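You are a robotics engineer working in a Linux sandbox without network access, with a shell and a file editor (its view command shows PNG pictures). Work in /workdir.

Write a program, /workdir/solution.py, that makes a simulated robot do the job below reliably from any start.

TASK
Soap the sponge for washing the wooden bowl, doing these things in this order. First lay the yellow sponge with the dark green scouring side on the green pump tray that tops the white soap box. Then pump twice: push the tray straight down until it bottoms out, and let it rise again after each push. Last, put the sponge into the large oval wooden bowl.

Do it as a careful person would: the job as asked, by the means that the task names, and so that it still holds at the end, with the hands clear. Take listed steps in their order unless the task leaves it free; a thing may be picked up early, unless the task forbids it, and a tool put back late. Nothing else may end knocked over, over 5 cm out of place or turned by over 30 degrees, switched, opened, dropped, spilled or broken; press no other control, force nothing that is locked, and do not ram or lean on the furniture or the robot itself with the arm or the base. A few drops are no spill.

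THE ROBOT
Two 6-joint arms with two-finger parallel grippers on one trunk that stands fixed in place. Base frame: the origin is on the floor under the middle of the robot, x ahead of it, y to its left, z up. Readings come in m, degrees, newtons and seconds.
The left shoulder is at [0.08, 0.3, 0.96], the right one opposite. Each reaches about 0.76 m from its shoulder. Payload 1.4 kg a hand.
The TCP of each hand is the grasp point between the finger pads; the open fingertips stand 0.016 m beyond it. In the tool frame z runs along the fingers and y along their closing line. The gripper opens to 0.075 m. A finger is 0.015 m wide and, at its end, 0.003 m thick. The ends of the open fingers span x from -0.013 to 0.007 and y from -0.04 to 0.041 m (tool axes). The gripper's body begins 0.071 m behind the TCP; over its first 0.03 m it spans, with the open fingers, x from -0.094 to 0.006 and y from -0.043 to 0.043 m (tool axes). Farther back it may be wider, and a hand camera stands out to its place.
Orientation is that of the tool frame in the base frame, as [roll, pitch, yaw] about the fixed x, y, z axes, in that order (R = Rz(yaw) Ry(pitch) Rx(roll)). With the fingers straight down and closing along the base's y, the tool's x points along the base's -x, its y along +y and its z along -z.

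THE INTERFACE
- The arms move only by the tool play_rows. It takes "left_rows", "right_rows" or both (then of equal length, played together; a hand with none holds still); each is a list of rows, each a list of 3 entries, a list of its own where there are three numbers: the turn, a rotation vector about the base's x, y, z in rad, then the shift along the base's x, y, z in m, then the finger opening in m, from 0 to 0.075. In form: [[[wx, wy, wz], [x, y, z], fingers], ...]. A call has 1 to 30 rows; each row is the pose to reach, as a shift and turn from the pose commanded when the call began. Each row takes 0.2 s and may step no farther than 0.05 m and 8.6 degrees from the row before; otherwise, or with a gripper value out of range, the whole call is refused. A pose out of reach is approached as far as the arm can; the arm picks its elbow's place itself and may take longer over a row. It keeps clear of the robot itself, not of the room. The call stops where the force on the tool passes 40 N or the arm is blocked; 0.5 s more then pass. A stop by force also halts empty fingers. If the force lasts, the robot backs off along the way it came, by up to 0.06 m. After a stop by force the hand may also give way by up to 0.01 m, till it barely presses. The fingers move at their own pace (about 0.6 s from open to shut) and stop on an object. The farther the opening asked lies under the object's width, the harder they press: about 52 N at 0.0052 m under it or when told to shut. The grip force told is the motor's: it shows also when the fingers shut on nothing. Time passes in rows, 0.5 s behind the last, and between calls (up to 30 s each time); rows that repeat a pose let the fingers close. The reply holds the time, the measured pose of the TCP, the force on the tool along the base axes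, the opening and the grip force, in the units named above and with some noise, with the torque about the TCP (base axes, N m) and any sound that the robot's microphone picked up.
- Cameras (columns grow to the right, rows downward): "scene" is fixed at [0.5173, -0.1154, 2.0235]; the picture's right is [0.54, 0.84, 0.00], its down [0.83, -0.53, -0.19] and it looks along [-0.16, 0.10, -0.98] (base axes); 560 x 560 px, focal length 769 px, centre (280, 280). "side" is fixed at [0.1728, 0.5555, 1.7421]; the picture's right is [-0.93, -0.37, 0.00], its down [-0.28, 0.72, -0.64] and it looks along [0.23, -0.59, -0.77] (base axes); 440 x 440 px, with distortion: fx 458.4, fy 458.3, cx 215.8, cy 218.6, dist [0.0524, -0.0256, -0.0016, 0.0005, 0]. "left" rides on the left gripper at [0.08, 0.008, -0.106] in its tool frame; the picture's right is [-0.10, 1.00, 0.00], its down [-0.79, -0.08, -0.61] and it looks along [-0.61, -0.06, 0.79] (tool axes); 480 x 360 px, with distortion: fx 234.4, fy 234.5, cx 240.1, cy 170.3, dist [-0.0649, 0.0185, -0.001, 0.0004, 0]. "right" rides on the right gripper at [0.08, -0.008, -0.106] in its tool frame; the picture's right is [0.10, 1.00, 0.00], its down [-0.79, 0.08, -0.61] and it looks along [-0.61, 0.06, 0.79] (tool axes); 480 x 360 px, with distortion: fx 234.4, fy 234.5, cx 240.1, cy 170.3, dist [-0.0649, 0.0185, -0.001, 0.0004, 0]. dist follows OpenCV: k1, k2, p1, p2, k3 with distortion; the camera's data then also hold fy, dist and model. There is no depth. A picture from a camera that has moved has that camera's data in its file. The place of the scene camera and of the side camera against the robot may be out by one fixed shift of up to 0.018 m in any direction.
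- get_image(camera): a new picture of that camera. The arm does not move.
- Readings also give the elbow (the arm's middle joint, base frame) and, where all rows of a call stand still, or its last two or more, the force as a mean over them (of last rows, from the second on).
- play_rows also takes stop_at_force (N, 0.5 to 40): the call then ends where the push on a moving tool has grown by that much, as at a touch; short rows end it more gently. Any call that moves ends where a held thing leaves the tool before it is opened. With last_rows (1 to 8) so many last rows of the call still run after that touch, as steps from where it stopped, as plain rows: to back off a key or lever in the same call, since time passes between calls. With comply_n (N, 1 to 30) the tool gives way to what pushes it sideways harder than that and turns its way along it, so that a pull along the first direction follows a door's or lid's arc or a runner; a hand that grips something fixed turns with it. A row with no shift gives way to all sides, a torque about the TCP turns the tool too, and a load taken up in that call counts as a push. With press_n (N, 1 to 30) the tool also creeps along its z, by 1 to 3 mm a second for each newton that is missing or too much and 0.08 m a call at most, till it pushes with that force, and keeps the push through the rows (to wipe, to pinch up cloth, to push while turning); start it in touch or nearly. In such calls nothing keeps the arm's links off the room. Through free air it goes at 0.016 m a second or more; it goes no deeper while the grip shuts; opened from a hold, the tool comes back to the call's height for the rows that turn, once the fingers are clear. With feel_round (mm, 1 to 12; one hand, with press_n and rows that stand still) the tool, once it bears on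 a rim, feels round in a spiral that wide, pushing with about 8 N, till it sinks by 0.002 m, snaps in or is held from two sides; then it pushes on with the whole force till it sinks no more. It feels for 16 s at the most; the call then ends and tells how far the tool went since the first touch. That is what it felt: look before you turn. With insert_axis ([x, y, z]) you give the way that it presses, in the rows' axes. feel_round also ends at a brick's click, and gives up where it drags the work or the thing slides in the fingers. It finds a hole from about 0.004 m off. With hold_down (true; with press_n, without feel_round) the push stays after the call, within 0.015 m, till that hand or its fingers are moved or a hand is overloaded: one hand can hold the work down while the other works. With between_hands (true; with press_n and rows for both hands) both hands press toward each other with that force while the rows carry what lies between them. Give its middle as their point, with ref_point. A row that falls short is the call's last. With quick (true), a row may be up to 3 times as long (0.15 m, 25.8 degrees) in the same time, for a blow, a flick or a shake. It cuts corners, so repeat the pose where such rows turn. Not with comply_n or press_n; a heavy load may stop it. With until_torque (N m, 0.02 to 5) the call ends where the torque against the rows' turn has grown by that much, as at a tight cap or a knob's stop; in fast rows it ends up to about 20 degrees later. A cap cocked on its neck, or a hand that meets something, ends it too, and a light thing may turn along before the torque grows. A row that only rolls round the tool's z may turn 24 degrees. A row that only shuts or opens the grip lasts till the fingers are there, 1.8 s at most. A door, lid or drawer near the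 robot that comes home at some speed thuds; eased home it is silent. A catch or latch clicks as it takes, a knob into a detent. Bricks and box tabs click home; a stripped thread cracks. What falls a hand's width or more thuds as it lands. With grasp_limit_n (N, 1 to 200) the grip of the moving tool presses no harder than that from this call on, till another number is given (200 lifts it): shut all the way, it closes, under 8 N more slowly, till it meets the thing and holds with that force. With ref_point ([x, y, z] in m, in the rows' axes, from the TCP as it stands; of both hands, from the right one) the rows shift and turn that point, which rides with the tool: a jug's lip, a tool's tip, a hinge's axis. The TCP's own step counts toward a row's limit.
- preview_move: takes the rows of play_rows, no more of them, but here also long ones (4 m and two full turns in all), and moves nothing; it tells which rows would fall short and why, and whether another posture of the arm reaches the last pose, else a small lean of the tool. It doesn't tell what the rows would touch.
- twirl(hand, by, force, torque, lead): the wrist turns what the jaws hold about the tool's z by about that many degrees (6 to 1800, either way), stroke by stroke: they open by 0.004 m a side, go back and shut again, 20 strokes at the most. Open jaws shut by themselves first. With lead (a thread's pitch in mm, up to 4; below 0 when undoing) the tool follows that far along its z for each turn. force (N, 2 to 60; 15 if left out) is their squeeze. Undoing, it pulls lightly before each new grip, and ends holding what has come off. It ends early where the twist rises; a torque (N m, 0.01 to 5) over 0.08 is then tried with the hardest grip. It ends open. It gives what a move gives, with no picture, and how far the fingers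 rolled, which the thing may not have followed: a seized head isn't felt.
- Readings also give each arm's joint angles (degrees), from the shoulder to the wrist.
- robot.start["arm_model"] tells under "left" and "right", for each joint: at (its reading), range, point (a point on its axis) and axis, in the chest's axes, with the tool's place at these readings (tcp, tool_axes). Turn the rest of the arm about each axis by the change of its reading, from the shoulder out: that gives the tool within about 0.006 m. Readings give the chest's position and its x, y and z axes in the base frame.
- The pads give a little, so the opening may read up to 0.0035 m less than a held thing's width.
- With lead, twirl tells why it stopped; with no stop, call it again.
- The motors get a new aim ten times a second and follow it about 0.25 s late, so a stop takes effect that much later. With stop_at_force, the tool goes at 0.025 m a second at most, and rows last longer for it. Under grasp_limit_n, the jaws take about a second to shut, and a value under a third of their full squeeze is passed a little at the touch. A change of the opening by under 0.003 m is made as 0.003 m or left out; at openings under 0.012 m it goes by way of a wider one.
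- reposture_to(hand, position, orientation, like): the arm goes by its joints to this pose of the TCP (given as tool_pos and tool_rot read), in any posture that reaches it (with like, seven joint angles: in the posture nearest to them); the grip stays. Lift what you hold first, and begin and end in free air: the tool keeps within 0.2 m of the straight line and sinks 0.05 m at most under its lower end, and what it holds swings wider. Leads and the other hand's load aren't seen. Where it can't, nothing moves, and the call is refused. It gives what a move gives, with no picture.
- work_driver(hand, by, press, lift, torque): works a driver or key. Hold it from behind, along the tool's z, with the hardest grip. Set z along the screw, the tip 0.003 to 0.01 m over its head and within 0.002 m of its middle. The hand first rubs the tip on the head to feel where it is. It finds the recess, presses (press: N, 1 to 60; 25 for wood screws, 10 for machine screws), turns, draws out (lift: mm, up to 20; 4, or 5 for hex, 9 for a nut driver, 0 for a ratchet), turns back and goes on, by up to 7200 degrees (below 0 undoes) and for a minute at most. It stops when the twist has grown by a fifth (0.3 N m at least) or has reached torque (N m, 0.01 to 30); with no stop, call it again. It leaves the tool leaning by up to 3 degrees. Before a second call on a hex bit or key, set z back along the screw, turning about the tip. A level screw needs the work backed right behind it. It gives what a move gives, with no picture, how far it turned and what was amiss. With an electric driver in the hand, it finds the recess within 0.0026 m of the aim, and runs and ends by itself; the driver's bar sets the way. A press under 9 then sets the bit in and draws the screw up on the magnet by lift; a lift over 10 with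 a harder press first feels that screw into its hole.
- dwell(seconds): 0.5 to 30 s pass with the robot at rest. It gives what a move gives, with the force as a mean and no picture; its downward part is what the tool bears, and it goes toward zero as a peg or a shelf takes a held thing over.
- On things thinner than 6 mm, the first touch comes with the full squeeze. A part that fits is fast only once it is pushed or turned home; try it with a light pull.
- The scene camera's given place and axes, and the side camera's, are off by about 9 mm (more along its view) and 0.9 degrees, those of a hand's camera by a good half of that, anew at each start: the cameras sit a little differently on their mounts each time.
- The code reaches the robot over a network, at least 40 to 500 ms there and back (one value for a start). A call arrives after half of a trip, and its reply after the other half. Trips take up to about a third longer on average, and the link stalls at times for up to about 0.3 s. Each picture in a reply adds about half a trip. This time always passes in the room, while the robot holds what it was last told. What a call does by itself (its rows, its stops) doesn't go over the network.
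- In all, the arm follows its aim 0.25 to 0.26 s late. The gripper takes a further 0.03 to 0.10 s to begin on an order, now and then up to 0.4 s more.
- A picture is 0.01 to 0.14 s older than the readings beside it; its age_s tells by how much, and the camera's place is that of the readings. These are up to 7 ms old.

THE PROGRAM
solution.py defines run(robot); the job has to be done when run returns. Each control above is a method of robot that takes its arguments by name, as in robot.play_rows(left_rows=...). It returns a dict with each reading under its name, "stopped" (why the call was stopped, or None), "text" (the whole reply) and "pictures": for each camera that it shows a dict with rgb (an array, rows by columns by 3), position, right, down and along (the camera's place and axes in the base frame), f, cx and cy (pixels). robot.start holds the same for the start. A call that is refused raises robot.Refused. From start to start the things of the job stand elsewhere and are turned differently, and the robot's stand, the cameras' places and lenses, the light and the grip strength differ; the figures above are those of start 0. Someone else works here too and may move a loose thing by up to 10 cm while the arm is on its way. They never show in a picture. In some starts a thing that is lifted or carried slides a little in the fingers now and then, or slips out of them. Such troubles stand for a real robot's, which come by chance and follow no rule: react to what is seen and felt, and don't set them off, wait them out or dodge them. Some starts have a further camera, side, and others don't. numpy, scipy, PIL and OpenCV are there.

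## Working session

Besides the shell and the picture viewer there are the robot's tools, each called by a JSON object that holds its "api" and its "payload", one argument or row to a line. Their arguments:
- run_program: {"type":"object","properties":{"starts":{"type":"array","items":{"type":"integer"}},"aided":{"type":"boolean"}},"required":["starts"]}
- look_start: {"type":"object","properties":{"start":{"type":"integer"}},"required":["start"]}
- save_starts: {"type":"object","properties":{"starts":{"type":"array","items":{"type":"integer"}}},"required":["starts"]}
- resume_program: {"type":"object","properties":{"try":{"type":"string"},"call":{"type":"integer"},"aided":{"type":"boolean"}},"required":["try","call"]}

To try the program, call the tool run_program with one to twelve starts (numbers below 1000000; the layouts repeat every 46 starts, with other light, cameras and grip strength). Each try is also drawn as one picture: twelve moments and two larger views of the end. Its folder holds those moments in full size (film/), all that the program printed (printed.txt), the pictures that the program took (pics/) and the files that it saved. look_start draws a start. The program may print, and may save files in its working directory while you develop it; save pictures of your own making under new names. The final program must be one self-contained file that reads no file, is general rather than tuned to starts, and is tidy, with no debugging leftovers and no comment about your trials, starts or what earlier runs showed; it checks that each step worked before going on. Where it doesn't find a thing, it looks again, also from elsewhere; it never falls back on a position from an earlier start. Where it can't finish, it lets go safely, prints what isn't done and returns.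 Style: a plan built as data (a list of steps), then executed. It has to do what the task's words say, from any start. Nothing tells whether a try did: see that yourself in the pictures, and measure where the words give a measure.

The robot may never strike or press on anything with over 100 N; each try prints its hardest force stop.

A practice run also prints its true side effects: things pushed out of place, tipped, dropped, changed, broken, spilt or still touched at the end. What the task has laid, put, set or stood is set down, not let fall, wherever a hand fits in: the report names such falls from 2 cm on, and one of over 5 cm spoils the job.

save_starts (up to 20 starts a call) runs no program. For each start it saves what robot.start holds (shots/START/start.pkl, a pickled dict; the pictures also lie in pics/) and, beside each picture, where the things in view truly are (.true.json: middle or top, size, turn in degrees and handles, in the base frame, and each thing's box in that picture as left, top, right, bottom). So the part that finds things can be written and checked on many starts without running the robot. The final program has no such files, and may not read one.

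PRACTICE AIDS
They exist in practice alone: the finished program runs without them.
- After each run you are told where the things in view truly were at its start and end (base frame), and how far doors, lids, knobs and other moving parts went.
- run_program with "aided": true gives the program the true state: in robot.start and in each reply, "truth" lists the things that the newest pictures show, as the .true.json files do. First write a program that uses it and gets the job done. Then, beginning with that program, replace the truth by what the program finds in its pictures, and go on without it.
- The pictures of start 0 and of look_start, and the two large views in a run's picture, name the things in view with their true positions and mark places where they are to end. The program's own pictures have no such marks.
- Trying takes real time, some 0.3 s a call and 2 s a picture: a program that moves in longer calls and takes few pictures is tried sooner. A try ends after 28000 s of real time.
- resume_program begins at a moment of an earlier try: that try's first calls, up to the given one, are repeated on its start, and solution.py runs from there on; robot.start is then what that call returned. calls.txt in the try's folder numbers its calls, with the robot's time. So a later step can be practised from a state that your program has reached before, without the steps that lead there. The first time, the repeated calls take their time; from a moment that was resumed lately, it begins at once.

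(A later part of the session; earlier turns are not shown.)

```bash
cd /workdir && cat k_eyes.py k_plan.py
```

```text
def looks_soaped(sighting):
    view = sighting.view
    whole = view.silhouette((sighting.skew @ sighting.pose).carry(SHAPES["sponge"])) & ~view.hidden
    red, green = view.rgb[..., 0], view.rgb[..., 1]
    pale = view.coloured(80, 175, 0.15, 0.35) & (red > 0.55 * green) & (red > 0.28 * view.white)
    return np.sum(whole & pale) > 0.7 * np.sum(whole)


def stance_of(pose):
    """A pose without its place and turn on the worktop."""
    return Pose(pose.pos * UP, turn(2, -pose.yaw) @ pose.rot)


class Eyes:
    """Takes pictures and keeps the room up to date from them."""

    def __init__(self, link, arms, room):
        self.link, self.arms, self.room = link, arms, room
        pictures = link.state["pictures"]
        self.fixed = [camera for camera in pictures if camera not in HANDS]
        self.mount = {hand: arms[hand].reading.inverted() @ camera_pose(pictures[hand]) for hand in HANDS}
        self.mount_score = {hand: -20 * np.sum(MOUNT_SHIFTS ** 2, 1) for hand in HANDS}
        self.soaped = False

    def view(self, camera):
        picture = self.link.picture(camera)
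        if camera in HANDS:
            pose = camera_pose(picture).shifted(-SAG * UP)
            view = View(picture, pose, pose @ self.mount[camera].inverted())
            if self.arms[camera]["finger_gap"] > OPEN - 0.002:
                self.mount_score[camera] += np.maximum(fingertip_fit(view), 0) ** 2
            view.pos = view.pos + view.tool.rot @ MOUNT_SHIFTS[self.mount_score[camera].argmax()]
        else:
            view = View(picture, camera_pose(picture))
        for hand, arm in self.arms.items():
            tool = view.tool if hand == camera else arm.tool
            centres, radii = arm_balls(tool, forward(hand, arm.joints)[2], arm["finger_gap"])
            view.hidden |= view.covered_by(centres, radii + (0.002 if hand == camera else 0.015))
            if arm.held is not None and view.depth(tool.pos) > 0.08:
                view.carried |= view.silhouette((tool @ arm.held).carry(slab(SPONGE + 0.008)))
        view.hidden |= view.carried
        return view

    def sightings(self, view, thing, stances, near=None):
        if thing != "sponge":
            return sightings_in(view, thing, stances, near=near)
        dry = [] if self.soaped else [s for s in sightings_in(view, thing, stances, False, near) if not looks_soaped(s)]
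        soaped = [] if near is None else soaped_sponge_near(view, near)
        if not soaped and not (dry and dry[0].merit > 0.6):
            soaped = sightings_in(view, thing, stances, True, near)
            if soaped and near is not None:
                soaped = soaped_sponge_near(view, soaped[0].pose)
        return dry + [s for s in soaped if looks_soaped(s)]

    def take_in(self, groups, views):
        """Work out the things' poses and the hands' misreadings from agreeing sightings."""
        poses, skews, _ = adjust(sum(groups.values(), []), {thing: group[0].pose for thing, group in groups.items()})
        for thing, pose in poses.items():
            known = getattr(self.room, thing)
            half_turns = 0 if known is None else np.round((known.yaw - pose.yaw) / np.pi)
            setattr(self.room, thing, Pose(pose.pos, turn(2, np.pi * half_turns) @ pose.rot))
        for hand in HANDS:
            skew = skews.get(id(views.get(hand)))
            if skew is not None:
                shift = (skew @ views[hand].tool).pos - views[hand].tool.pos
                self.room.misread[hand] = Pose(shift + SAG * UP, skew.rot)
        if "sponge" in groups:
            self.soaped = self.soaped or looks_soaped(groups["sponge"][0])
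        self.link.robot.saw(self, groups, views) #DBG

    def survey(self, things):
        """Look for the things anywhere on the worktop with all cameras; tells which were not found."""
        views = {camera: self.view(camera) for camera in self.fixed + list(HANDS)}
        groups = {}
        for thing in things:
            stances = [Pose((WORKTOP + (thing == "sponge") * SPONGE[2] / 2) * UP, np.eye(3))]
            groups[thing] = agreeing([s for view in views.values() for s in self.sightings(view, thing, stances)])
        found = {thing: group for thing, group in groups.items() if group}
        if found:
            self.take_in(found, views)
        room = self.room
        if np.isinf(room.front) and room.box is not None and room.sponge is not None:
            nearest, room.left = min(room.box.pos[0], room.sponge.pos[0]), max(room.box.pos[1], room.sponge.pos[1])
            room.front = np.fmin(nearest, np.fmax.reduce([front_edge(views[camera], nearest) for camera in self.fixed]) + 0.06)
        return [thing for thing in things if thing not in found]

    def close_up(self, hand, thing, with_fixed=False):
        """Look for a thing with a hand's camera, about where it was last seen."""
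        known = getattr(self.room, thing)
        views = {camera: self.view(camera) for camera in [hand] + self.fixed * with_fixed}
        found = [s for view in views.values() for s in self.sightings(view, thing, [stance_of(known)], known)]
        group = agreeing(found) if with_fixed else [s for s in found if s.merit > 0.2]
        if not group:
            self.link.robot.saw(self, {}, views, found) #DBG
            raise Setback(f"the {thing} is not to be seen where it was")
        self.take_in({thing: group if with_fixed else [max(group, key=lambda s: s.merit)]}, views)
        pose = getattr(self.room, thing)
        setattr(self.room, thing, Pose(pose.pos * [1, 1, 0], turn(2, pose.yaw)) @ stance_of(known))

    def sees_sponge_in_bowl(self, hand):
        """Whether a camera sees some square centimetres of the sponge's green through the bowl's opening."""
        rim = self.room.bowl.carry(SHAPES["bowl"][SHAPES["bowl"][:, 2] > BOWL[2] - 0.001])
        for camera in [hand] + self.fixed:
            view = self.view(camera)
            green = opened(view.silhouette(rim) & view.coloured(70, 175, 0.2, 0.2) & ~view.hidden, 3)
            print("  in bowl", camera, (1e4 * green.sum() * (view.depth(self.room.bowl.pos) / view.focal[0]) ** 2).round(1)) #DBG
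            if green.sum() * (view.depth(self.room.bowl.pos) / view.focal[0]) ** 2 > 6e-4:
                return True
        return False


# ---------------------------------------------------------------- choosing poses
HOVER = 0.06
GRASP_HEIGHT = 0.006


def strain(room, hand, tool, gap, held=None, touching=False):
    """Cost of tool poses: infinite out of reach or in collision, higher near either."""
    q, slack = room.joints_for(hand, tool)
    cost = np.full(slack.shape, np.inf)
    near = (slack > np.radians(3)) & (q[..., 2] > np.radians(28))
    free = room.clearance(hand, q[near], gap, held)[1]
    tips, rest = free[:, :4].min(1), free[:, 4:].min(1)
    value = (np.maximum(1 - np.degrees(slack[near]) / 12, 0) ** 2 + np.maximum((50 - np.degrees(q[near][:, 2])) / 18, 0) ** 2
             + 2 * np.maximum(1 - rest / 0.015, 0) ** 2)
    cost[near] = np.where((rest > 0) & (touching | (tips > 0)), value, np.inf)
    return cost


def way_out(tool, sponge):
    """Direction in which the open hand leaves the sponge: up and back along its length."""
    length = sponge.rot[..., 0]
    lean = np.sum(tool.rot[..., 2] * length, -1, keepdims=True)
    way = sponge.rot[..., 2] - 0.6 * lean * length
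    return way / np.linalg.norm(way, axis=-1, keepdims=True)


def over(sponge, grasp, height):
    tool = sponge @ grasp
    return tool.shifted(height * way_out(tool, sponge))


def grasp_poses(heading, tilt, roll, back):
    height = GRASP_HEIGHT + 0.03 * np.abs(np.sin(roll))
    return Pose(np.column_stack([-back * np.cos(heading), 0 * back, height]), tool_axes(heading, tilt, roll))


def grasp_set():
    """Tool poses in the sponge's frame that close across its width, their costs, and the holds that they come to."""
    heading, tilt, roll, back = grid([0, np.pi], np.radians(np.arange(-60, 61, 10)), np.radians([-14, -7, 0, 7, 14]),
                                     [-0.026, -0.013, 0.0, 0.013, 0.026])
    cost = (np.degrees(roll) / 9) ** 2 + (back / 0.022) ** 2 + ((np.degrees(tilt) - 10) / 50) ** 2
    kinds, kind_of = np.unique([tilt, back], axis=1, return_inverse=True)
    holds = grasp_poses(0 * kinds[0], kinds[0], 0 * kinds[0], kinds[1]).inverted()
    return grasp_poses(heading, tilt, roll, back), cost, holds, kind_of


GRASPS, GRASP_COST, HOLDS, HOLD_OF = grasp_set()


def access(room, hand, sponge, grasps=GRASPS):
    """Cost of coming to the sponge (one pose or many) with each grasp and leaving it again."""
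    sponge = Pose(sponge.pos[..., None, :], sponge.rot[..., None, :, :])
    return strain(room, hand, sponge @ grasps, OPEN) + 0.5 * strain(room, hand, over(sponge, grasps, HOVER), OPEN)


def tray_seats(room):
    """Poses of the sponge on the tray, with the cost of lying askew."""
    skew = np.radians([0, -12, 12, -25, 25, -45, 45, -68, 68, 90])
    skew = np.concatenate([skew, skew + np.pi])
    seat = room.box.pos + UP * (BOX[2] + SPONGE[2] / 2)
    return Pose(np.tile(seat, (len(skew), 1)), turn(2, room.box.yaw + skew)), 9 * np.abs(np.sin(skew))


def worktop_seats(room):
    """Poses of the sponge on free worktop."""
    x, y = grid(np.arange(0.34, 0.62, 0.04), np.arange(-0.25, 0.2, 0.06))
    places = np.column_stack([x, y, np.full(len(x), WORKTOP + SPONGE[2] / 2)])
    places = places[room.is_free(places, 0.075)]
    index, yaw = grid(np.arange(len(places)), np.radians(np.arange(0, 360, 30)))
    return Pose(places[index], turn(2, yaw))


def bowl_drop(sponge):
    """How far the sponge's middle sinks when it is let go at these poses (in the bowl's frame)."""
    azimuth = np.arctan2(sponge.rot[..., 1, 0], sponge.rot[..., 0, 0])
    along, across = grid([-1.0, 1.0], [-1.0, 1.0])
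    corners = np.column_stack([along, across, -np.ones(4)]) * (SPONGE / 2 - [0.003, 0.003, 0])
    pitch = roll = 0 * azimuth
    for _ in range(6):
        rot = turn(2, azimuth) @ turn(1, pitch) @ turn(0, roll)
        points = Pose(sponge.pos * [1, 1, 0], rot).carry(corners)
        rise = np.interp(bowl_reach(points), *BOWL_INSIDE) - points[..., 2]
        pitch, roll = pitch - 0.5 * rise @ along / (2 * SPONGE[0]), roll + 0.5 * rise @ across / (2 * SPONGE[1])
    misfit = np.degrees(np.arccos(np.minimum(np.abs(np.sum(rot[..., 2] * sponge.rot[..., 2], -1)), 1)))
    slope = np.degrees(np.arccos(rot[..., 2, 2]))
    tumbles = np.clip(np.max([(misfit - 20) / 30, (slope - 38) / 15, (bowl_reach(sponge.pos) - 0.6) / 0.1], 0), 0, 1)
    floor = BOWL_INSIDE[1][0] + SPONGE[2] / 2 + 0.003
    return sponge.pos[..., 2] - (rise.mean(-1) * (1 - tumbles) + floor * tumbles)


def bowl_cost(room, tool, held):
    """Cost of letting go at these tool poses."""
    sponge = room.bowl.inverted() @ tool @ held
    balls = sponge_balls()
    gap = (bowl_distance(sponge.carry(balls[:, :3])) - balls[:, 3]).min(-1)
    height = np.maximum(sponge.pos[..., 2] - 0.045, 0)
    cost = 400 * np.maximum(bowl_drop(sponge) - 0.006, 0) + 1500 * np.maximum(-gap, 0) + 200 * height
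    return np.where(bowl_reach(sponge.pos) < 0.8, cost, np.inf)


def bowl_release(room, hand, holds, breed=12):
    """For each hold (the sponge's pose in the tool), the best tool pose to let go in the bowl, and its cost."""
    def tools(spec):
        pos = room.bowl.carry(spec[..., :3])
        out = pos - arm_base(hand)
        return Pose(pos, tool_axes(np.arctan2(out[..., 1], out[..., 0]) + spec[..., 3], spec[..., 4], 0.0, spec[..., 5]))

    rng = np.random.default_rng(0)
    span = np.array([0.15, 0.10, 0.05, 0.4, 0.7, 2.0])
    spec = rng.uniform(-1, 1, (60000, 6)) * span + [0, 0, 0.078, 0, 0.8, 0]
    spec = spec[bowl_reach(spec) < 0.85]
    spec = spec[np.argsort(~np.isfinite(strain(room, hand, tools(spec), OPEN)), kind="stable")[:40 * breed]]
    spec = np.tile(spec, (len(holds.pos), 1, 1))
    for scale in 0.2 * 0.72 ** np.arange(9):
        cost = strain(room, hand, tools(spec), OPEN) + bowl_cost(room, tools(spec), holds[:, None])
        best = np.take_along_axis(spec, np.argsort(cost)[:, :10, None], 1)
        fresh = np.repeat(best, breed, 1)
        spec = np.concatenate([best, fresh + rng.normal(0, scale, fresh.shape) * span], 1)
        if np.isinf(cost).all():
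            break
    return tools(best[:, 0]), cost.min(1)


def press(room, hand, now):
    """Cost, hand and tool pose for pushing on the sponge's middle with shut fingertips, as upright as may be."""
    top = room.sponge.pos + UP * SPONGE[2] / 2
    tilt, spin = grid(np.radians(np.arange(0, 66, 5)), np.radians(np.arange(-90, 91, 15)))
    rot = tool_axes(heading_of(top - arm_base(hand)), tilt, 0.0, spin)
    tools = Pose(top - 0.016 * rot[..., 2], rot)
    cost = (strain(room, hand, tools.shifted(-0.02 * UP), SHUT, touching=True) + strain(room, hand, tools.shifted(0.04 * UP), SHUT)
            + 6 * (1 - np.cos(tilt)) + 0.5 * angle_between(rot, now.rot) + 3 * np.linalg.norm(now.pos - top))
    return cost.min(), hand, tools[cost.argmin()]


def sweep(room, hand):
    """Cost, hand, tool pose in the sponge's frame, and pull for drawing the sponge nearer by its far long side."""
    sponge = room.sponge
    across = level_unit(sponge.rot[:, 1]) * np.sign(sponge.rot[:, 1] @ (sponge.pos - arm_base(hand)))
    tilt, veer, spin = grid(np.radians(np.arange(10, 66, 5)), np.radians(np.arange(-45, 46, 15)), np.radians(np.arange(-90, 91, 30)))
    rot = tool_axes(heading_of(across) + veer, tilt, 0.0, spin)
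    behind = SPONGE[1] / 2 + 0.008 + 0.012 * np.tan(tilt) * np.cos(veer)
    tools = Pose(sponge.pos + behind[:, None] * across + (SPONGE[2] / 2 - 0.012) * UP - 0.016 * rot[..., 2], rot)
    bearing, length = grid(np.radians([-30, -15, 0, 15, 30]), [0.06, 0.09, 0.12])
    pulls = -length[:, None] * (turn(2, bearing) @ across)
    ends = Pose(sponge.pos + pulls, np.tile(sponge.rot, (len(pulls), 1, 1)))
    onward = np.min([access(room, taker, ends) + GRASP_COST for taker in HANDS], (0, 2))
    outcome = np.where(room.is_free(ends.pos, 0.05), np.minimum(onward, 20) + 8 * bearing ** 2 - 20 * length, np.inf)
    way = np.array([sum(strain(room, hand, tools.shifted(share * pull), SHUT) for share in (0, 0.5, 1)) for pull in pulls])
    cost = way + outcome[:, None] + strain(room, hand, tools.shifted(0.026 * UP), SHUT) + 2 * veer ** 2 + 4 * tilt
    pull, tool = np.unravel_index(cost.argmin(), cost.shape)
    return cost.min(), hand, sponge.inverted() @ tools[tool], pulls[pull]


def vantage(room, hand, near, held, mount, points, reach=0.12):
    """A tool pose not far from near, in which the hand's camera looks down on the points past fingers and sponge."""
    rng = np.random.default_rng(0)
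    shift = rng.uniform([-1, -1, 0.3], [1, 1, 1.5], (6000, 3)) * reach
    swing = rng.normal(0, 2 * reach, (6000, 3)) * rng.uniform(0, 1, (6000, 1))
    tools = Pose(near.pos + shift, spin_of(swing) @ near.rot)
    cameras = tools @ mount
    rays = points - cameras.pos[:, None]
    rays /= np.linalg.norm(rays, axis=-1, keepdims=True)
    local = rays @ cameras.rot
    seen = np.all(np.abs(local[..., :2]) < [0.92, 0.64] * local[..., 2:], -1)
    centres, radii = arm_balls(mount.inverted(), np.zeros((5, 3)), OPEN if held is None else PINCH, held)
    for centre, radius in zip(centres, radii + 0.003):
        if centre[2] > 1.2 * radius:
            seen &= local @ centre < np.sqrt(centre @ centre - radius ** 2)
    grazing = np.maximum(rays[..., 2].mean(1) + 0.6, 0)
    cost = (strain(room, hand, tools, OPEN, held) + 15 * (1 - seen.mean(1)) + 15 * grazing + 60 * np.maximum(room.front - tools.pos[:, 0], 0)
            + (2 * np.linalg.norm(shift, axis=1) + 0.4 * np.linalg.norm(swing, axis=1)) / reach)
    if np.isinf(cost.min()):
        raise Setback(f"the {hand} arm has no place to look from")
    return tools[cost.argmin()]
```

```bash
cd /workdir && cat k_move.py k_job.py devlog.py
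```

```text
# ---------------------------------------------------------------- moving
def eased(count):
    """Shares of the way for so many rows, gentle at both ends."""
    t = np.arange(1, count + 1) / count
    return t - np.sin(2 * np.pi * t) / (2 * np.pi) * 0.8


def route(room, hand, start, goal, gap, held):
    """Dense joint path from start to goal, bent to keep clear of everything; a held sponge stays low over the worktop."""
    rng = np.random.default_rng(0)
    t = np.linspace(0, 1, 33)[:, None]
    bumps = np.stack([np.sin(np.pi * t), np.sin(2 * np.pi * t), np.sin(np.pi * t) ** 0.5])[..., 0]
    spread = np.array([0.5, 0.25, 0.25])[:, None] * [0.3, 0.5, 0.5, 0.5, 0.4, 0.6]

    def paths(weights):
        return start + (goal - start) * t + bumps.T @ weights

    def rate(q):
        centres, free = room.clearance(hand, q, gap, held, with_sponge=held is None)
        allowed = np.minimum(np.minimum(free[:, :1] + 0.25 * t, free[:, -1:] + 0.25 * (1 - t)), 0.035)
        short = np.maximum(allowed - free, 0).max(2)
        past = np.maximum(np.maximum(JOINT_LOW + 0.03 - q, q - JOINT_HIGH + 0.03), 0)[:, 1:-1].sum((1, 2))
        straight = np.maximum(np.minimum(0.6, q[:, [0, -1], 2].min(1))[:, None] - q[..., 2], 0).sum(1)
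        length = np.linalg.norm(np.diff(centres, axis=1), axis=-1).mean(2).sum(1)
        x, _, z = np.moveaxis(centres[:, :, 0], -1, 0)
        astray = np.maximum(z - z[:, [0, -1]].max(), 0) + 2 * np.maximum(x[:, [0, -1]].min() - x, 0)
        cost = length + 3 * astray.mean(1) * (held is not None) + 600 * (short ** 2).sum(1) + 5 * past + straight
        return cost, (np.minimum(allowed, 0) - free).max((1, 2))

    best = np.zeros((3, 6))
    for scale in (1.0, 0.5, 0.3, 0.2, 0.12, 0.07):
        weights = best + np.concatenate([np.zeros((1, 3, 6)), rng.normal(0, scale, (90, 3, 6)) * spread])
        cost, depth = rate(paths(weights))
        best = weights[cost.argmin()]
    if depth[cost.argmin()] > 0.008:
        raise Setback(f"no clear way for the {hand} arm")
    return paths(best)


class Arm:
    """One arm's controls, in terms of the hand's true pose as far as it is known."""

    def __init__(self, link, room, hand):
        self.link, self.room, self.hand = link, room, hand
        self.gap = OPEN
        self.held = None

    def __getitem__(self, reading):
        return np.array(self.link.state[f"{self.hand}_{reading}"], float)

    @property
    def reading(self):
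        return Pose(self["tool_pos"], Rotation.from_euler("xyz", self["tool_rot"], degrees=True).as_matrix())

    @property
    def tool(self):
        return self.room.as_true(self.hand, self.reading)

    @property
    def joints(self):
        angles = np.radians(np.delete(self["joint angles"], 2) - [0, 0, 0, 0, 90, 0])
        return angles * [-SIDE[self.hand], 1, 1, 1, -SIDE[self.hand], -SIDE[self.hand]]

    def play(self, readings, gap=None, rest=0):
        """Lead the hand through poses as the motors read them, a row each; tells why it was stopped, if it was."""
        self.gap = self.gap if gap is None else gap
        origin = self.reading
        order = list(range(len(readings.pos))) + [-1] * rest
        for first in range(0, len(order), 30):
            part = readings[order[first:first + 30]]
            turns = Rotation.from_matrix(part.rot @ origin.rot.T).as_rotvec()
            rows = [[w.tolist(), (p - origin.pos).tolist(), float(self.gap)] for w, p in zip(turns, part.pos)]
            stopped = self.link.play(self.hand, rows)
            if stopped:
                return stopped
            origin = part[-1]
        return None

    def line(self, goal, step=0.01, gap=None, rest=0):
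        now, goal = self.reading, self.room.as_read(self.hand, goal)
        shift, swing = goal.pos - now.pos, Rotation.from_matrix(goal.rot @ now.rot.T).as_rotvec()
        share = eased(int(max(np.linalg.norm(shift) / step, np.linalg.norm(swing) / 0.06)) + 1)[:, None]
        return self.play(Pose(now.pos + share * shift, spin_of(share * swing) @ now.rot), gap, rest)

    def settle(self, goal, within, tries=3):
        """Take up what the soft joints have left short."""
        for _ in range(tries):
            if np.linalg.norm(goal.pos - self.tool.pos) < within and angle_between(goal.rot, self.tool.rot) < 0.03 + 3 * within:
                break
            self.check(self.line(goal, 0.005))

    def move(self, goal, within=0.002):
        self.check(self.line(goal, 0.008))
        self.settle(goal, within)

    def follow(self, path, gap=None, step=0.025):
        pos, rot, _ = forward(self.hand, path)
        effort = np.max([np.linalg.norm(np.diff(pos, axis=0), axis=1) / step, angle_between(rot[1:], rot[:-1]) / 0.075,
                         np.abs(np.diff(path, axis=0)).max(1) / 0.085], 0)
        done = np.append(0, np.cumsum(effort + 1e-6))
        marks = eased(int(done[-1]) + 2) * done[-1]
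        q = np.column_stack([np.interp(marks, done, joint) for joint in path.T])
        return self.play(Pose(*forward(self.hand, q)[:2]), gap)

    def go(self, q, gap=None):
        """Travel to these joint angles, round whatever is in the way."""
        path = route(self.room, self.hand, self.joints, q, OPEN if self.held is None else PINCH, self.held)
        self.check(self.follow(path, gap))
        self.settle(self.room.as_true(self.hand, Pose(*forward(self.hand, q)[:2])), 0.008, 2)

    def grip(self, gap):
        self.play(self.reading[None], gap, rest=4)

    def holding(self):
        return self["grip_force"] > 2.5 and self["finger_gap"] > 0.015

    def check(self, stopped):
        if self.held is not None and not self.holding():
            self.held = None
            raise Setback("the sponge slipped out of the hand")
        if stopped:
            raise Setback(f"the {self.hand} arm was stopped: {stopped}")


class Link:
    """The calls to the robot, and its latest readings."""

    def __init__(self, robot):
        self.robot = robot
        self.state = robot.start

    def play(self, hand, rows):
        self.state = self.robot.play_rows(**{f"{hand}_rows": rows})
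        return self.state["stopped"]

    def picture(self, camera):
        return self.robot.get_image(camera=camera)["pictures"][camera]


# ---------------------------------------------------------------- the job
PARKED = np.radians([0, -38, 110, 85, 0, 0])
LOOKOUTS = [([0.24, 0.21, 1.18], -25, 37), ([0.32, 0.15, 1.22], -20, 15), ([0.36, 0.27, 1.24], -5, 35)]
RELAY_COST = 7.0
BOTTOM_DEPTH = 0.023  # the tray's stroke, and as much again twice over for the give of the sponge


class Job:
    def __init__(self, robot):
        link, self.room = Link(robot), Room()
        self.arms = {hand: Arm(link, self.room, hand) for hand in HANDS}
        self.eyes = Eyes(link, self.arms, self.room)
        self.oriented = self.in_bowl = False
        self.strokes = 0

    @property
    def carrier(self):
        return next((arm for arm in self.arms.values() if arm.held is not None), None)

    def park(self, arm):
        if np.abs(arm.joints - PARKED).max() > 0.15:
            arm.go(PARKED)

    def travel(self, arm, tool, gap=None):
        self.park(self.arms[HANDS[arm.hand == "left"]])
        arm.go(self.room.joints_for(arm.hand, tool)[0], gap)

    def look_from(self, arm, near, points, reach):
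        self.travel(arm, vantage(self.room, arm.hand, near, arm.held, self.eyes.mount[arm.hand], points, reach))

    def rise(self, arm):
        tool = arm.tool
        if tool.pos[2] < WORKTOP + 0.09 and (self.room.bowl is None or bowl_reach(self.room.bowl.local(tool.pos)) > 1):
            arm.line(tool.shifted(UP * max(WORKTOP + 0.06 - tool.pos[2], 0.04)), 0.02)

    # -- handling the sponge
    def pick(self, arm, grasp):
        """Take the sponge; tells whether it still lay where the grasp was chosen for."""
        room, expected = self.room, self.room.sponge
        self.travel(arm, over(expected, grasp, HOVER), OPEN)
        for look in range(5):
            self.eyes.close_up(arm.hand, "sponge")
            if np.linalg.norm(room.sponge.pos - expected.pos) > 0.035 or angle_between(room.sponge.rot, expected.rot) > 0.3:
                return False
            poised = over(room.sponge, grasp, 0.036)
            off = np.abs((arm.tool.pos - poised.pos) @ room.sponge.rot)
            print("  off", (off * 1000).round(), np.degrees(angle_between(arm.tool.rot, poised.rot)).round()) #DBG
            if np.all(off < [0.01, 0.0025 + 0.0005 * look, 0.01]) and angle_between(arm.tool.rot, poised.rot) < 0.06 + 0.015 * look:
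                break
            arm.move(poised)
        arm.move(room.sponge @ grasp, 0.003)
        arm.grip(PINCH)
        held = arm.tool.inverted() @ room.sponge
        arm.held = Pose(held.pos * [1, 0, 1], held.rot)
        arm.link.robot.hold("gripped", arm) #DBG
        arm.line(arm.tool.shifted(0.04 * UP))
        arm.check(None)
        arm.link.robot.hold("lifted", arm) #DBG
        return True

    def release(self, arm):
        arm.link.robot.hold("release", arm) #DBG
        arm.held = None
        arm.grip(OPEN)

    def set_down(self, arm, seat):
        grasp = arm.held.inverted()
        self.travel(arm, over(seat, grasp, 0.035))
        arm.move((seat @ grasp).shifted(0.007 * UP), 0.003)
        self.release(arm)
        self.room.sponge = seat
        arm.line(arm.tool.shifted(HOVER * way_out(arm.tool, seat)))
        self.eyes.close_up(arm.hand, "sponge")

    def fetch(self, goal):
        """Take the sponge with a grasp that suits the goal's costs, by way of a place on the worktop if need be."""
        room = self.room
        for _ in range(6):
            start = {hand: access(room, hand, room.sponge) + GRASP_COST for hand in HANDS}
            direct = {hand: start[hand] + goal[hand] for hand in HANDS}
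            seats = worktop_seats(room)
            there = {hand: access(room, hand, seats) for hand in HANDS}
            onward = np.min([np.min(there[hand] + GRASP_COST + goal[hand], 1) for hand in HANDS], 0)
            relay = {hand: start[hand] + there[hand] + onward[:, None] + RELAY_COST for hand in HANDS}
            taker, helper = (min(HANDS, key=lambda hand: cost[hand].min(initial=np.inf)) for cost in (direct, relay))
            print("fetch", taker, direct[taker].min().round(1), np.degrees(np.arccos(-GRASPS.rot[direct[taker].argmin(), 2, 2])).round(), GRASPS.pos[direct[taker].argmin(), 0], "relay", helper, relay[helper].min(initial=np.inf).round(1)) #DBG
            if relay[helper].min(initial=np.inf) < direct[taker].min():
                seat, grasp = np.unravel_index(relay[helper].argmin(), relay[helper].shape)
                if self.pick(self.arms[helper], GRASPS[grasp]):
                    self.set_down(self.arms[helper], seats[seat])
            elif np.isinf(direct[taker].min()):
                self.draw_nearer()
            elif self.pick(self.arms[taker], GRASPS[direct[taker].argmin()]):
                return self.arms[taker]
        raise Setback("no grasp on the sponge was found")

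    def draw_nearer(self):
        """Hook the fingertips behind a sponge that no hand can take as it lies, and pull it over the worktop."""
        room = self.room
        cost, hand, hook, pull = min((sweep(room, hand) for hand in HANDS), key=lambda option: option[0])
        print("sweep", cost, hand, pull, np.degrees(np.arccos(-(room.sponge @ hook).rot[2, 2]))) #DBG
        if np.isinf(cost):
            raise Setback("the sponge lies out of reach")
        arm, expected = self.arms[hand], room.sponge
        self.travel(arm, (expected @ hook).shifted(HOVER * UP + 0.5 * pull), SHUT)
        self.eyes.close_up(hand, "sponge")
        if np.linalg.norm(room.sponge.pos - expected.pos) < 0.035:
            tool = room.sponge @ hook
            arm.move(tool.shifted(0.026 * UP), 0.004)
            arm.move(tool, 0.003)
            arm.link.robot.get_image(camera=hand) #DBG
            arm.move(tool.shifted(pull), 0.01)
            arm.link.robot.get_image(camera=hand) #DBG
            room.sponge = room.sponge.shifted(0.9 * pull)
            arm.line(arm.tool.shifted(HOVER * UP))
            self.eyes.close_up(hand, "sponge")

    def bowl_goal(self):
        return {hand: bowl_release(self.room, hand, HOLDS)[1][HOLD_OF] for hand in HANDS}

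    # -- the steps
    def find_things(self):
        room, carrier = self.room, self.carrier
        missing = ["box", "bowl"] + ["sponge"] * (carrier is None)
        for place, heading, tilt in LOOKOUTS:
            for arm in [carrier] if carrier else sorted(self.arms.values(), key=lambda a: -a.tool.pos[0]):
                side = SIDE[arm.hand]
                lookout = Pose(np.array(place) * [1, side, 1], tool_axes(np.radians(heading) * side, np.radians(tilt)))
                if carrier:
                    lookout.pos = np.array([max(place[0], room.front + 0.03), place[1] * side - 0.08, place[2] - 0.08])
                self.rise(arm)
                arm.go(room.joints_for(arm.hand, lookout)[0], None if carrier else OPEN)
            missing = self.eyes.survey(missing)
            if not missing:
                self.oriented = True
                return
        raise Setback("not to be seen: the " + " and the ".join(missing))

    def lay_on_tray(self):
        room = self.room
        seats, askew = tray_seats(room)
        goal = self.bowl_goal()
        onward = np.min([access(room, hand, seats) + GRASP_COST + goal[hand] for hand in HANDS], (0, 2))
        askew = askew + np.minimum(onward - min(onward.min(), 99), RELAY_COST)
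        arm = self.carrier or self.fetch({hand: np.min(access(room, hand, seats) + askew[:, None], 0) for hand in HANDS})

        def best_seat():
            seats = tray_seats(room)[0]
            cost = access(room, arm.hand, seats, arm.held.inverted()[None])[:, 0] + askew
            print("seat", cost.argmin(), cost.min().round(1)) #DBG
            if np.isinf(cost.min()):
                self.put_aside(arm)
                raise Setback("the tray cannot be reached with this grasp")
            return seats[cost.argmin()]

        self.look_from(arm, best_seat() @ arm.held.inverted(), room.box.carry(SHAPES["tray"][::3]), 0.08)
        arm.link.robot.hold("vantage", arm) #DBG
        self.eyes.close_up(arm.hand, "box")
        self.set_down(arm, best_seat())

    def put_aside(self, arm):
        seats = worktop_seats(self.room)
        cost = access(self.room, arm.hand, seats, arm.held.inverted()[None])[:, 0]
        cost += 10 * np.linalg.norm(seats.pos - arm.tool.pos, axis=1)
        if np.isfinite(cost.min(initial=np.inf)):
            self.set_down(arm, seats[cost.argmin()])

    def pump(self):
        room = self.room
        if self.carrier or not room.sponge_on_tray():
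            return self.lay_on_tray()
        self.strokes *= self.eyes.soaped
        expected = room.sponge
        _, hand, tool = min((press(room, hand, self.arms[hand].tool) for hand in HANDS), key=lambda option: option[0])
        arm = self.arms[hand]
        aside = 0.04 * UP + 0.015 * level_unit((tool @ self.eyes.mount[hand]).pos - tool.pos)
        self.travel(arm, tool.shifted(aside), SHUT)
        self.eyes.close_up(hand, "sponge")
        if not room.sponge_on_tray():
            raise Setback("the sponge or the soap box has been moved")
        tool = tool.shifted(room.sponge.pos - expected.pos)
        arm.move(tool.shifted(0.012 * UP), 0.003)
        arm.play(arm.reading[None], rest=2)
        idle = arm["wrist_force"][2]
        stopped = arm.line(tool.shifted(-0.032 * UP), 0.008, rest=3)
        for _ in range(8):
            depth, force = tool.pos[2] - arm.tool.pos[2], arm["wrist_force"][2] - idle
            print("  push %s tilt %.0f: %.1f mm %.1f N" % (hand, np.degrees(np.arccos(-tool.rot[2, 2])), depth * 1000, force), arm.link.robot.tray()) #DBG
            if stopped or depth > BOTTOM_DEPTH or (force > 10 and depth > 0.012):
                break
            stopped = arm.line(Pose(tool.pos * [1, 1, 0] + (arm.tool.pos[2] - 0.012) * UP, tool.rot), 0.006, rest=3)
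        self.strokes += depth > 0.012
        arm.line(arm.tool.shifted(0.04 * UP))
        arm.move(tool.shifted(aside), 0.008)
        self.eyes.close_up(hand, "sponge")

    def put_in_bowl(self):
        room = self.room
        arm = self.carrier or self.fetch(self.bowl_goal())
        out = level_unit(room.bowl.pos - arm_base(arm.hand))
        near_rim = room.bowl.pos - out / bowl_reach(out @ room.bowl.rot) + BOWL[2] * UP
        facing = Pose(near_rim - 0.12 * out, tool_axes(heading_of(out), np.radians(30)))
        self.look_from(arm, facing, room.bowl.carry(SHAPES["bowl"][::5]), 0.1)
        arm.link.robot.hold("vantage", arm) #DBG
        self.eyes.close_up(arm.hand, "bowl", with_fixed=True)
        tools, cost = bowl_release(room, arm.hand, arm.held[None], breed=60)
        print("bowl", cost.round(1), "drop %.0f" % (1000 * bowl_drop(room.bowl.inverted() @ tools[0] @ arm.held)), np.degrees(room.joints_for(arm.hand, tools[0])[0]).round()) #DBG
        if np.isinf(cost[0]):
            self.put_aside(arm)
            raise Setback("the bowl cannot be reached with this grasp")
        way_back = arm.joints
        self.travel(arm, tools[0])
        arm.settle(tools[0], 0.003)
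        self.release(arm)
        room.sponge = None
        arm.go(way_back)
        self.travel(arm, Pose(near_rim - 0.08 * out + 0.2 * UP, tool_axes(heading_of(out), np.radians(20))))
        self.in_bowl = self.eyes.sees_sponge_in_bowl(arm.hand)
        if not self.in_bowl:
            raise Setback("the sponge is not to be seen in the bowl")

    def clear_hands(self):
        for arm in sorted(self.arms.values(), key=lambda a: -a.tool.pos[0]):
            self.rise(arm)
            self.park(arm)

    def hands_clear(self):
        return all(np.abs(arm.joints - PARKED).max() <= 0.15 for arm in self.arms.values())

    # -- running the plan
    def carry_out(self, name, act, done):
        for _ in range(6):
            try:
                if not self.oriented:
                    self.find_things()
                if not done(self):
                    act(self)
            except Setback as setback:
                print(f"{name}: {setback}")
                self.oriented = False
            if self.oriented and done(self):
                return True
        return False

    def give_up(self):
        """Set the sponge down if it is in a hand, and take the hands away."""
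        for action in (lambda: self.carrier and self.put_aside(self.carrier), self.clear_hands):
            try:
                action()
            except Setback as setback:
                print(setback)


PLAN = [
    ("find the sponge, the soap box and the bowl", Job.find_things, lambda job: job.oriented),
    ("lay the sponge on the tray", Job.lay_on_tray, lambda job: not job.carrier and job.room.sponge_on_tray()),
    ("pump the first time", Job.pump, lambda job: job.strokes >= 1 and job.eyes.soaped),
    ("pump the second time", Job.pump, lambda job: job.strokes >= 2),
    ("put the sponge into the bowl", Job.put_in_bowl, lambda job: job.in_bowl),
    ("take the hands clear", Job.clear_hands, Job.hands_clear),
]


def run(robot):
    job = Job(robot)
    for number, step in enumerate(PLAN):
        robot.mark(step[0]) #DBG
        if not job.carry_out(*step):
            job.give_up()
            print("Not done: " + "; ".join(name for name, _, _ in PLAN[number:]))
            return
    print("Done: the sponge is soaped and lies in the bowl.")


import pickle, traceback
np.set_printoptions(precision=3, suppress=True, linewidth=200)
class Logged:
    def __init__(s,robot):
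        s._r=robot;s.start=robot.start;s.Refused=robot.Refused;s.log=[('start',{},robot.start)];s.T={};s.note(robot.start);s.n=0
    def note(s,rep):
        for t in rep.get('truth',[]): s.T[t['name']]=t
    def __getattr__(s,name):
        f=getattr(s._r,name)
        def call(**k):
            rep=f(**k);s.log.append((name,k,rep));s.note(rep);s.n+=1;return rep
        return call
    def mark(s,*a): s.log.append(('mark',a,{}));print('==',len(s.log)-1,'#%d'%s.n,*a)
    def save(s): pickle.dump(s.log,open('log.pkl','wb'))
    def tray(s): return s.T.get('soap caddy tray',{}).get('now')
    def true(s,name):
        T=s.T
        if name=='sponge':
            if 'sponge' not in T: return None
            c=np.array(T['sponge']['corners']);e=c[1]-c[0];f=c[2]-c[1];e=e if np.linalg.norm(e[:2])>np.linalg.norm(f[:2]) else f
            return Pose(np.array(T['sponge']['centre']),turn(2,np.arctan2(e[1],e[0])))
        t=T.get('washing-up soap caddy' if name=='box' else 'wooden dough bowl')
        return t and Pose(np.array(t['centre'][:2]+[t['foot_top_z'][0]]),turn(2,np.radians(t['yaw'])))
    def saw(s,eyes,groups,views,found=()):
        o='  %d saw'%(len(s.log)-1);rec={}
        for n,g in groups.items():
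            p=getattr(eyes.room,n);t=s.true(n)
            o+=' %s %s'%(n,'/'.join('%.2f'%x.merit for x in g))
            o+=' d%s %.0f°'%(((p.pos-t.pos)*1000).round().astype(int),(np.degrees(p.yaw-t.yaw)+90)%180-90) if t else ' %s %.0f°'%(p.pos,np.degrees(p.yaw))
            rec[n]=[(next(c for c,v in views.items() if v is x.view),x.merit,x.view.project(x.view.rim((x.skew@x.pose).carry(SHAPES[x.shape]))[0])) for x in g]
        hs=[h for h in HANDS if h in views]
        if len(hs)==1 and groups:
            m=eyes.room.misread[hs[0]];w=np.degrees(Rotation.from_matrix(m.rot).as_rotvec())
            o+=' mis z%.0f %s'%(m.pos[2]*1000,w.round().astype(int));rec['mis']=(hs[0],m.pos,w,eyes.arms[hs[0]].joints,{n:(getattr(eyes.room,n).pos,s.true(n) and s.true(n).pos) for n in groups})
        if not groups: o+=' NONE '+' '.join('%.2f'%x.merit for x in found[:5])
        print(o+(' S' if eyes.soaped else ''));s.log.append(('saw',rec,{}))
    def hold(s,what,arm):
        t=s.true('sponge');o='  %d %s %s g%.1f %.0fmm'%(len(s.log),what,arm.hand[0],arm['grip_force'],1000*arm['finger_gap'])
        if t: o+=' true-believed %s top %.0f'%(((t.pos-(arm.tool@arm.held).pos)*1000).round().astype(int),1000*(s.T['sponge']['top_z']-t.pos[2]))
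        print(o);s.get_image(camera=arm.hand)
_run=run
def run(robot):
    robot=Logged(robot)
    try: _run(robot)
    finally:
        robot.save()
```

```bash
cd /workdir && cat moves.py dump.py show.py && python moves.py 008 009 01 2>&1 | tail -60; ls runs | tail -30; ls runs/011_start12 runs/011_start12/film
```

```text
import pickle,sys,glob,numpy as np
np.set_printoptions(precision=3,suppress=True,linewidth=220)
for d in sorted(sum([glob.glob('runs/'+a+'*') for a in sys.argv[1:]],[])):
    try: L=pickle.load(open(d+'/log.pkl','rb'))
    except Exception: continue
    last={};prev=L[0][2]
    for i,(n,k,r) in enumerate(L):
        for t in r.get('truth',[]):
            if t['name'] in('washing-up soap caddy','wooden dough bowl','sponge'):
                c=np.array(t['centre']);p=last.get(t['name']);last[t['name']]=c
                if p is not None and np.linalg.norm(c-p)>0.02 and n=='play_rows':
                    h='left' if 'left_rows' in k else 'right'
                    if t['name']=='sponge' and (0.02<prev[h+'_finger_gap']<0.05): continue
                    print(d[5:],i,t['name'][:8],p,'->',c,h,np.array(prev[h+'_tool_pos']),np.array(r[h+'_tool_pos']),'t',prev['time_s'],r['time_s'],'gap',prev[h+'_finger_gap'])
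        if n=='play_rows': prev=r
import pickle,sys,numpy as np
np.set_printoptions(precision=3,suppress=True,linewidth=220)
L=pickle.load(open(sys.argv[1]+'/log.pkl','rb'));a=int(sys.argv[2]);b=int(sys.argv[3]) if len(sys.argv)>3 else None
T={};n=0
for i,(name,k,r) in enumerate(L):
    if name not in('mark','start'): n+=1
    for t in r.get('truth',[]): T[t['name']]=t
    if i not in range(len(L))[a:b]: continue
    tr=(T['sponge']['centre'],T.get('soap caddy tray',{}).get('now')) if 'sponge' in T else ''
    if name=='mark': print(i,'==',*k)
    elif name=='get_image': print(i,f'#{n}','pic',k['camera'])
    elif name=='play_rows':
        h='left' if 'left_rows' in k else 'right';rows=k[h+'_rows']
        print(i,f'#{n}',h[0],len(rows),np.array(rows[-1][1]),'->',np.array(r[h+'_tool_pos']),np.delete(r[h+'_joint angles'],2).round().astype(int),'F',r[h+'_wrist_force'],'g',r[h+'_finger_gap'],r[h+'_grip_force'],*tr,(r['stopped'] or '')[:70])
import pickle,sys,numpy as np,cv2
# show.py ncols run:idx,idx ...   (idx of a get_image; draws the fit that follows it)
n=int(sys.argv[1]);ims=[];H=300
for a in sys.argv[2:]:
    d,ix=a.split(':');L=pickle.load(open(f'runs/{d}/log.pkl','rb'))
    for i in map(int,ix.split(',')):
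        c=L[i][1]['camera'];im=np.array(L[i][2]['pictures'][c]['rgb'],np.uint8)[:,:,::-1].copy()
        j=i
        while j<len(L) and L[j][0]=='get_image': j+=1
        if j<len(L) and L[j][0]=='saw':
            for th,g in L[j][1].items():
                if th=='mis': continue
                for cam,m,p in g:
                    if cam==c: cv2.polylines(im,[p.round().astype(np.int32)],True,(255,0,255),1)
        im=cv2.resize(im,(int(im.shape[1]*H/im.shape[0]),H),interpolation=cv2.INTER_AREA);cv2.putText(im,f'{d} {i}',(3,H-6),0,0.5,(255,0,255),1);ims.append(im)
rows=[np.hstack(ims[k:k+n]) for k in range(0,len(ims),n)];W=max(r.shape[1] for r in rows)
cv2.imwrite('view/a.png',np.vstack([np.pad(r,((0,0),(0,W-r.shape[1]),(0,0))) for r in rows]))
008_start0 80 sponge [0.426 0.11  0.974] -> [0.416 0.123 0.987] right [0.423 0.104 0.995] [0.424 0.104 0.98 ] t 131.9 133.4 gap 0.075
008_start22 10 washing- [0.377 0.098 0.93 ] -> [0.398 0.058 0.93 ] left [0.241 0.211 1.119] [ 0.387 -0.08   0.993] t 16.4 20.6 gap 0.0
009_start22 88 sponge [ 0.758 -0.29   0.981] -> [ 0.801 -0.268  0.941] right [ 0.743 -0.3    1.01 ] [ 0.614 -0.307  1.059] t 132.7 138.6 gap 0.075
010_start3 26 sponge [ 0.575 -0.012  0.927] -> [0.463 0.015 0.926] left [ 0.604 -0.039  0.958] [ 0.488 -0.017  0.96 ] t 47.0 51.0 gap 0.0
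011_start12 24 sponge [ 0.574 -0.012  0.928] -> [ 0.465 -0.043  0.926] right [0.608 0.001 0.949] [ 0.496 -0.029  0.948] t 47.4 51.8 gap 0.0
011_start12 51 washing- [0.552 0.157 0.932] -> [0.489 0.123 0.93 ] left [0.549 0.164 1.028] [0.555 0.155 0.991] t 98.0 99.8 gap 0.0317
011_start2 25 sponge [0.618 0.128 0.927] -> [0.621 0.171 0.926] left [0.601 0.098 0.948] [0.585 0.155 0.946] t 43.0 45.3 gap 0.0
004_start0
005_start0
006_start0
006_start46
007_start22
007_start34
007_start37
007_start44
008_start0
008_start22
008_start3
009_start22
009_start27
010_start0
010_start3
011_start12
011_start18
011_start2
011_start36
runs/011_start12:
calls.txt
film
film.png
log.pkl
pics
printed.txt
solution.py

runs/011_start12/film:
00_0s.png
01_18s.png
02_41s.png
03_63s.png
04_81s.png
05_92s.png
06_117s.png
07_132s.png
08_155s.png
09_176s.png
10_194s.png
11_219s.png
```

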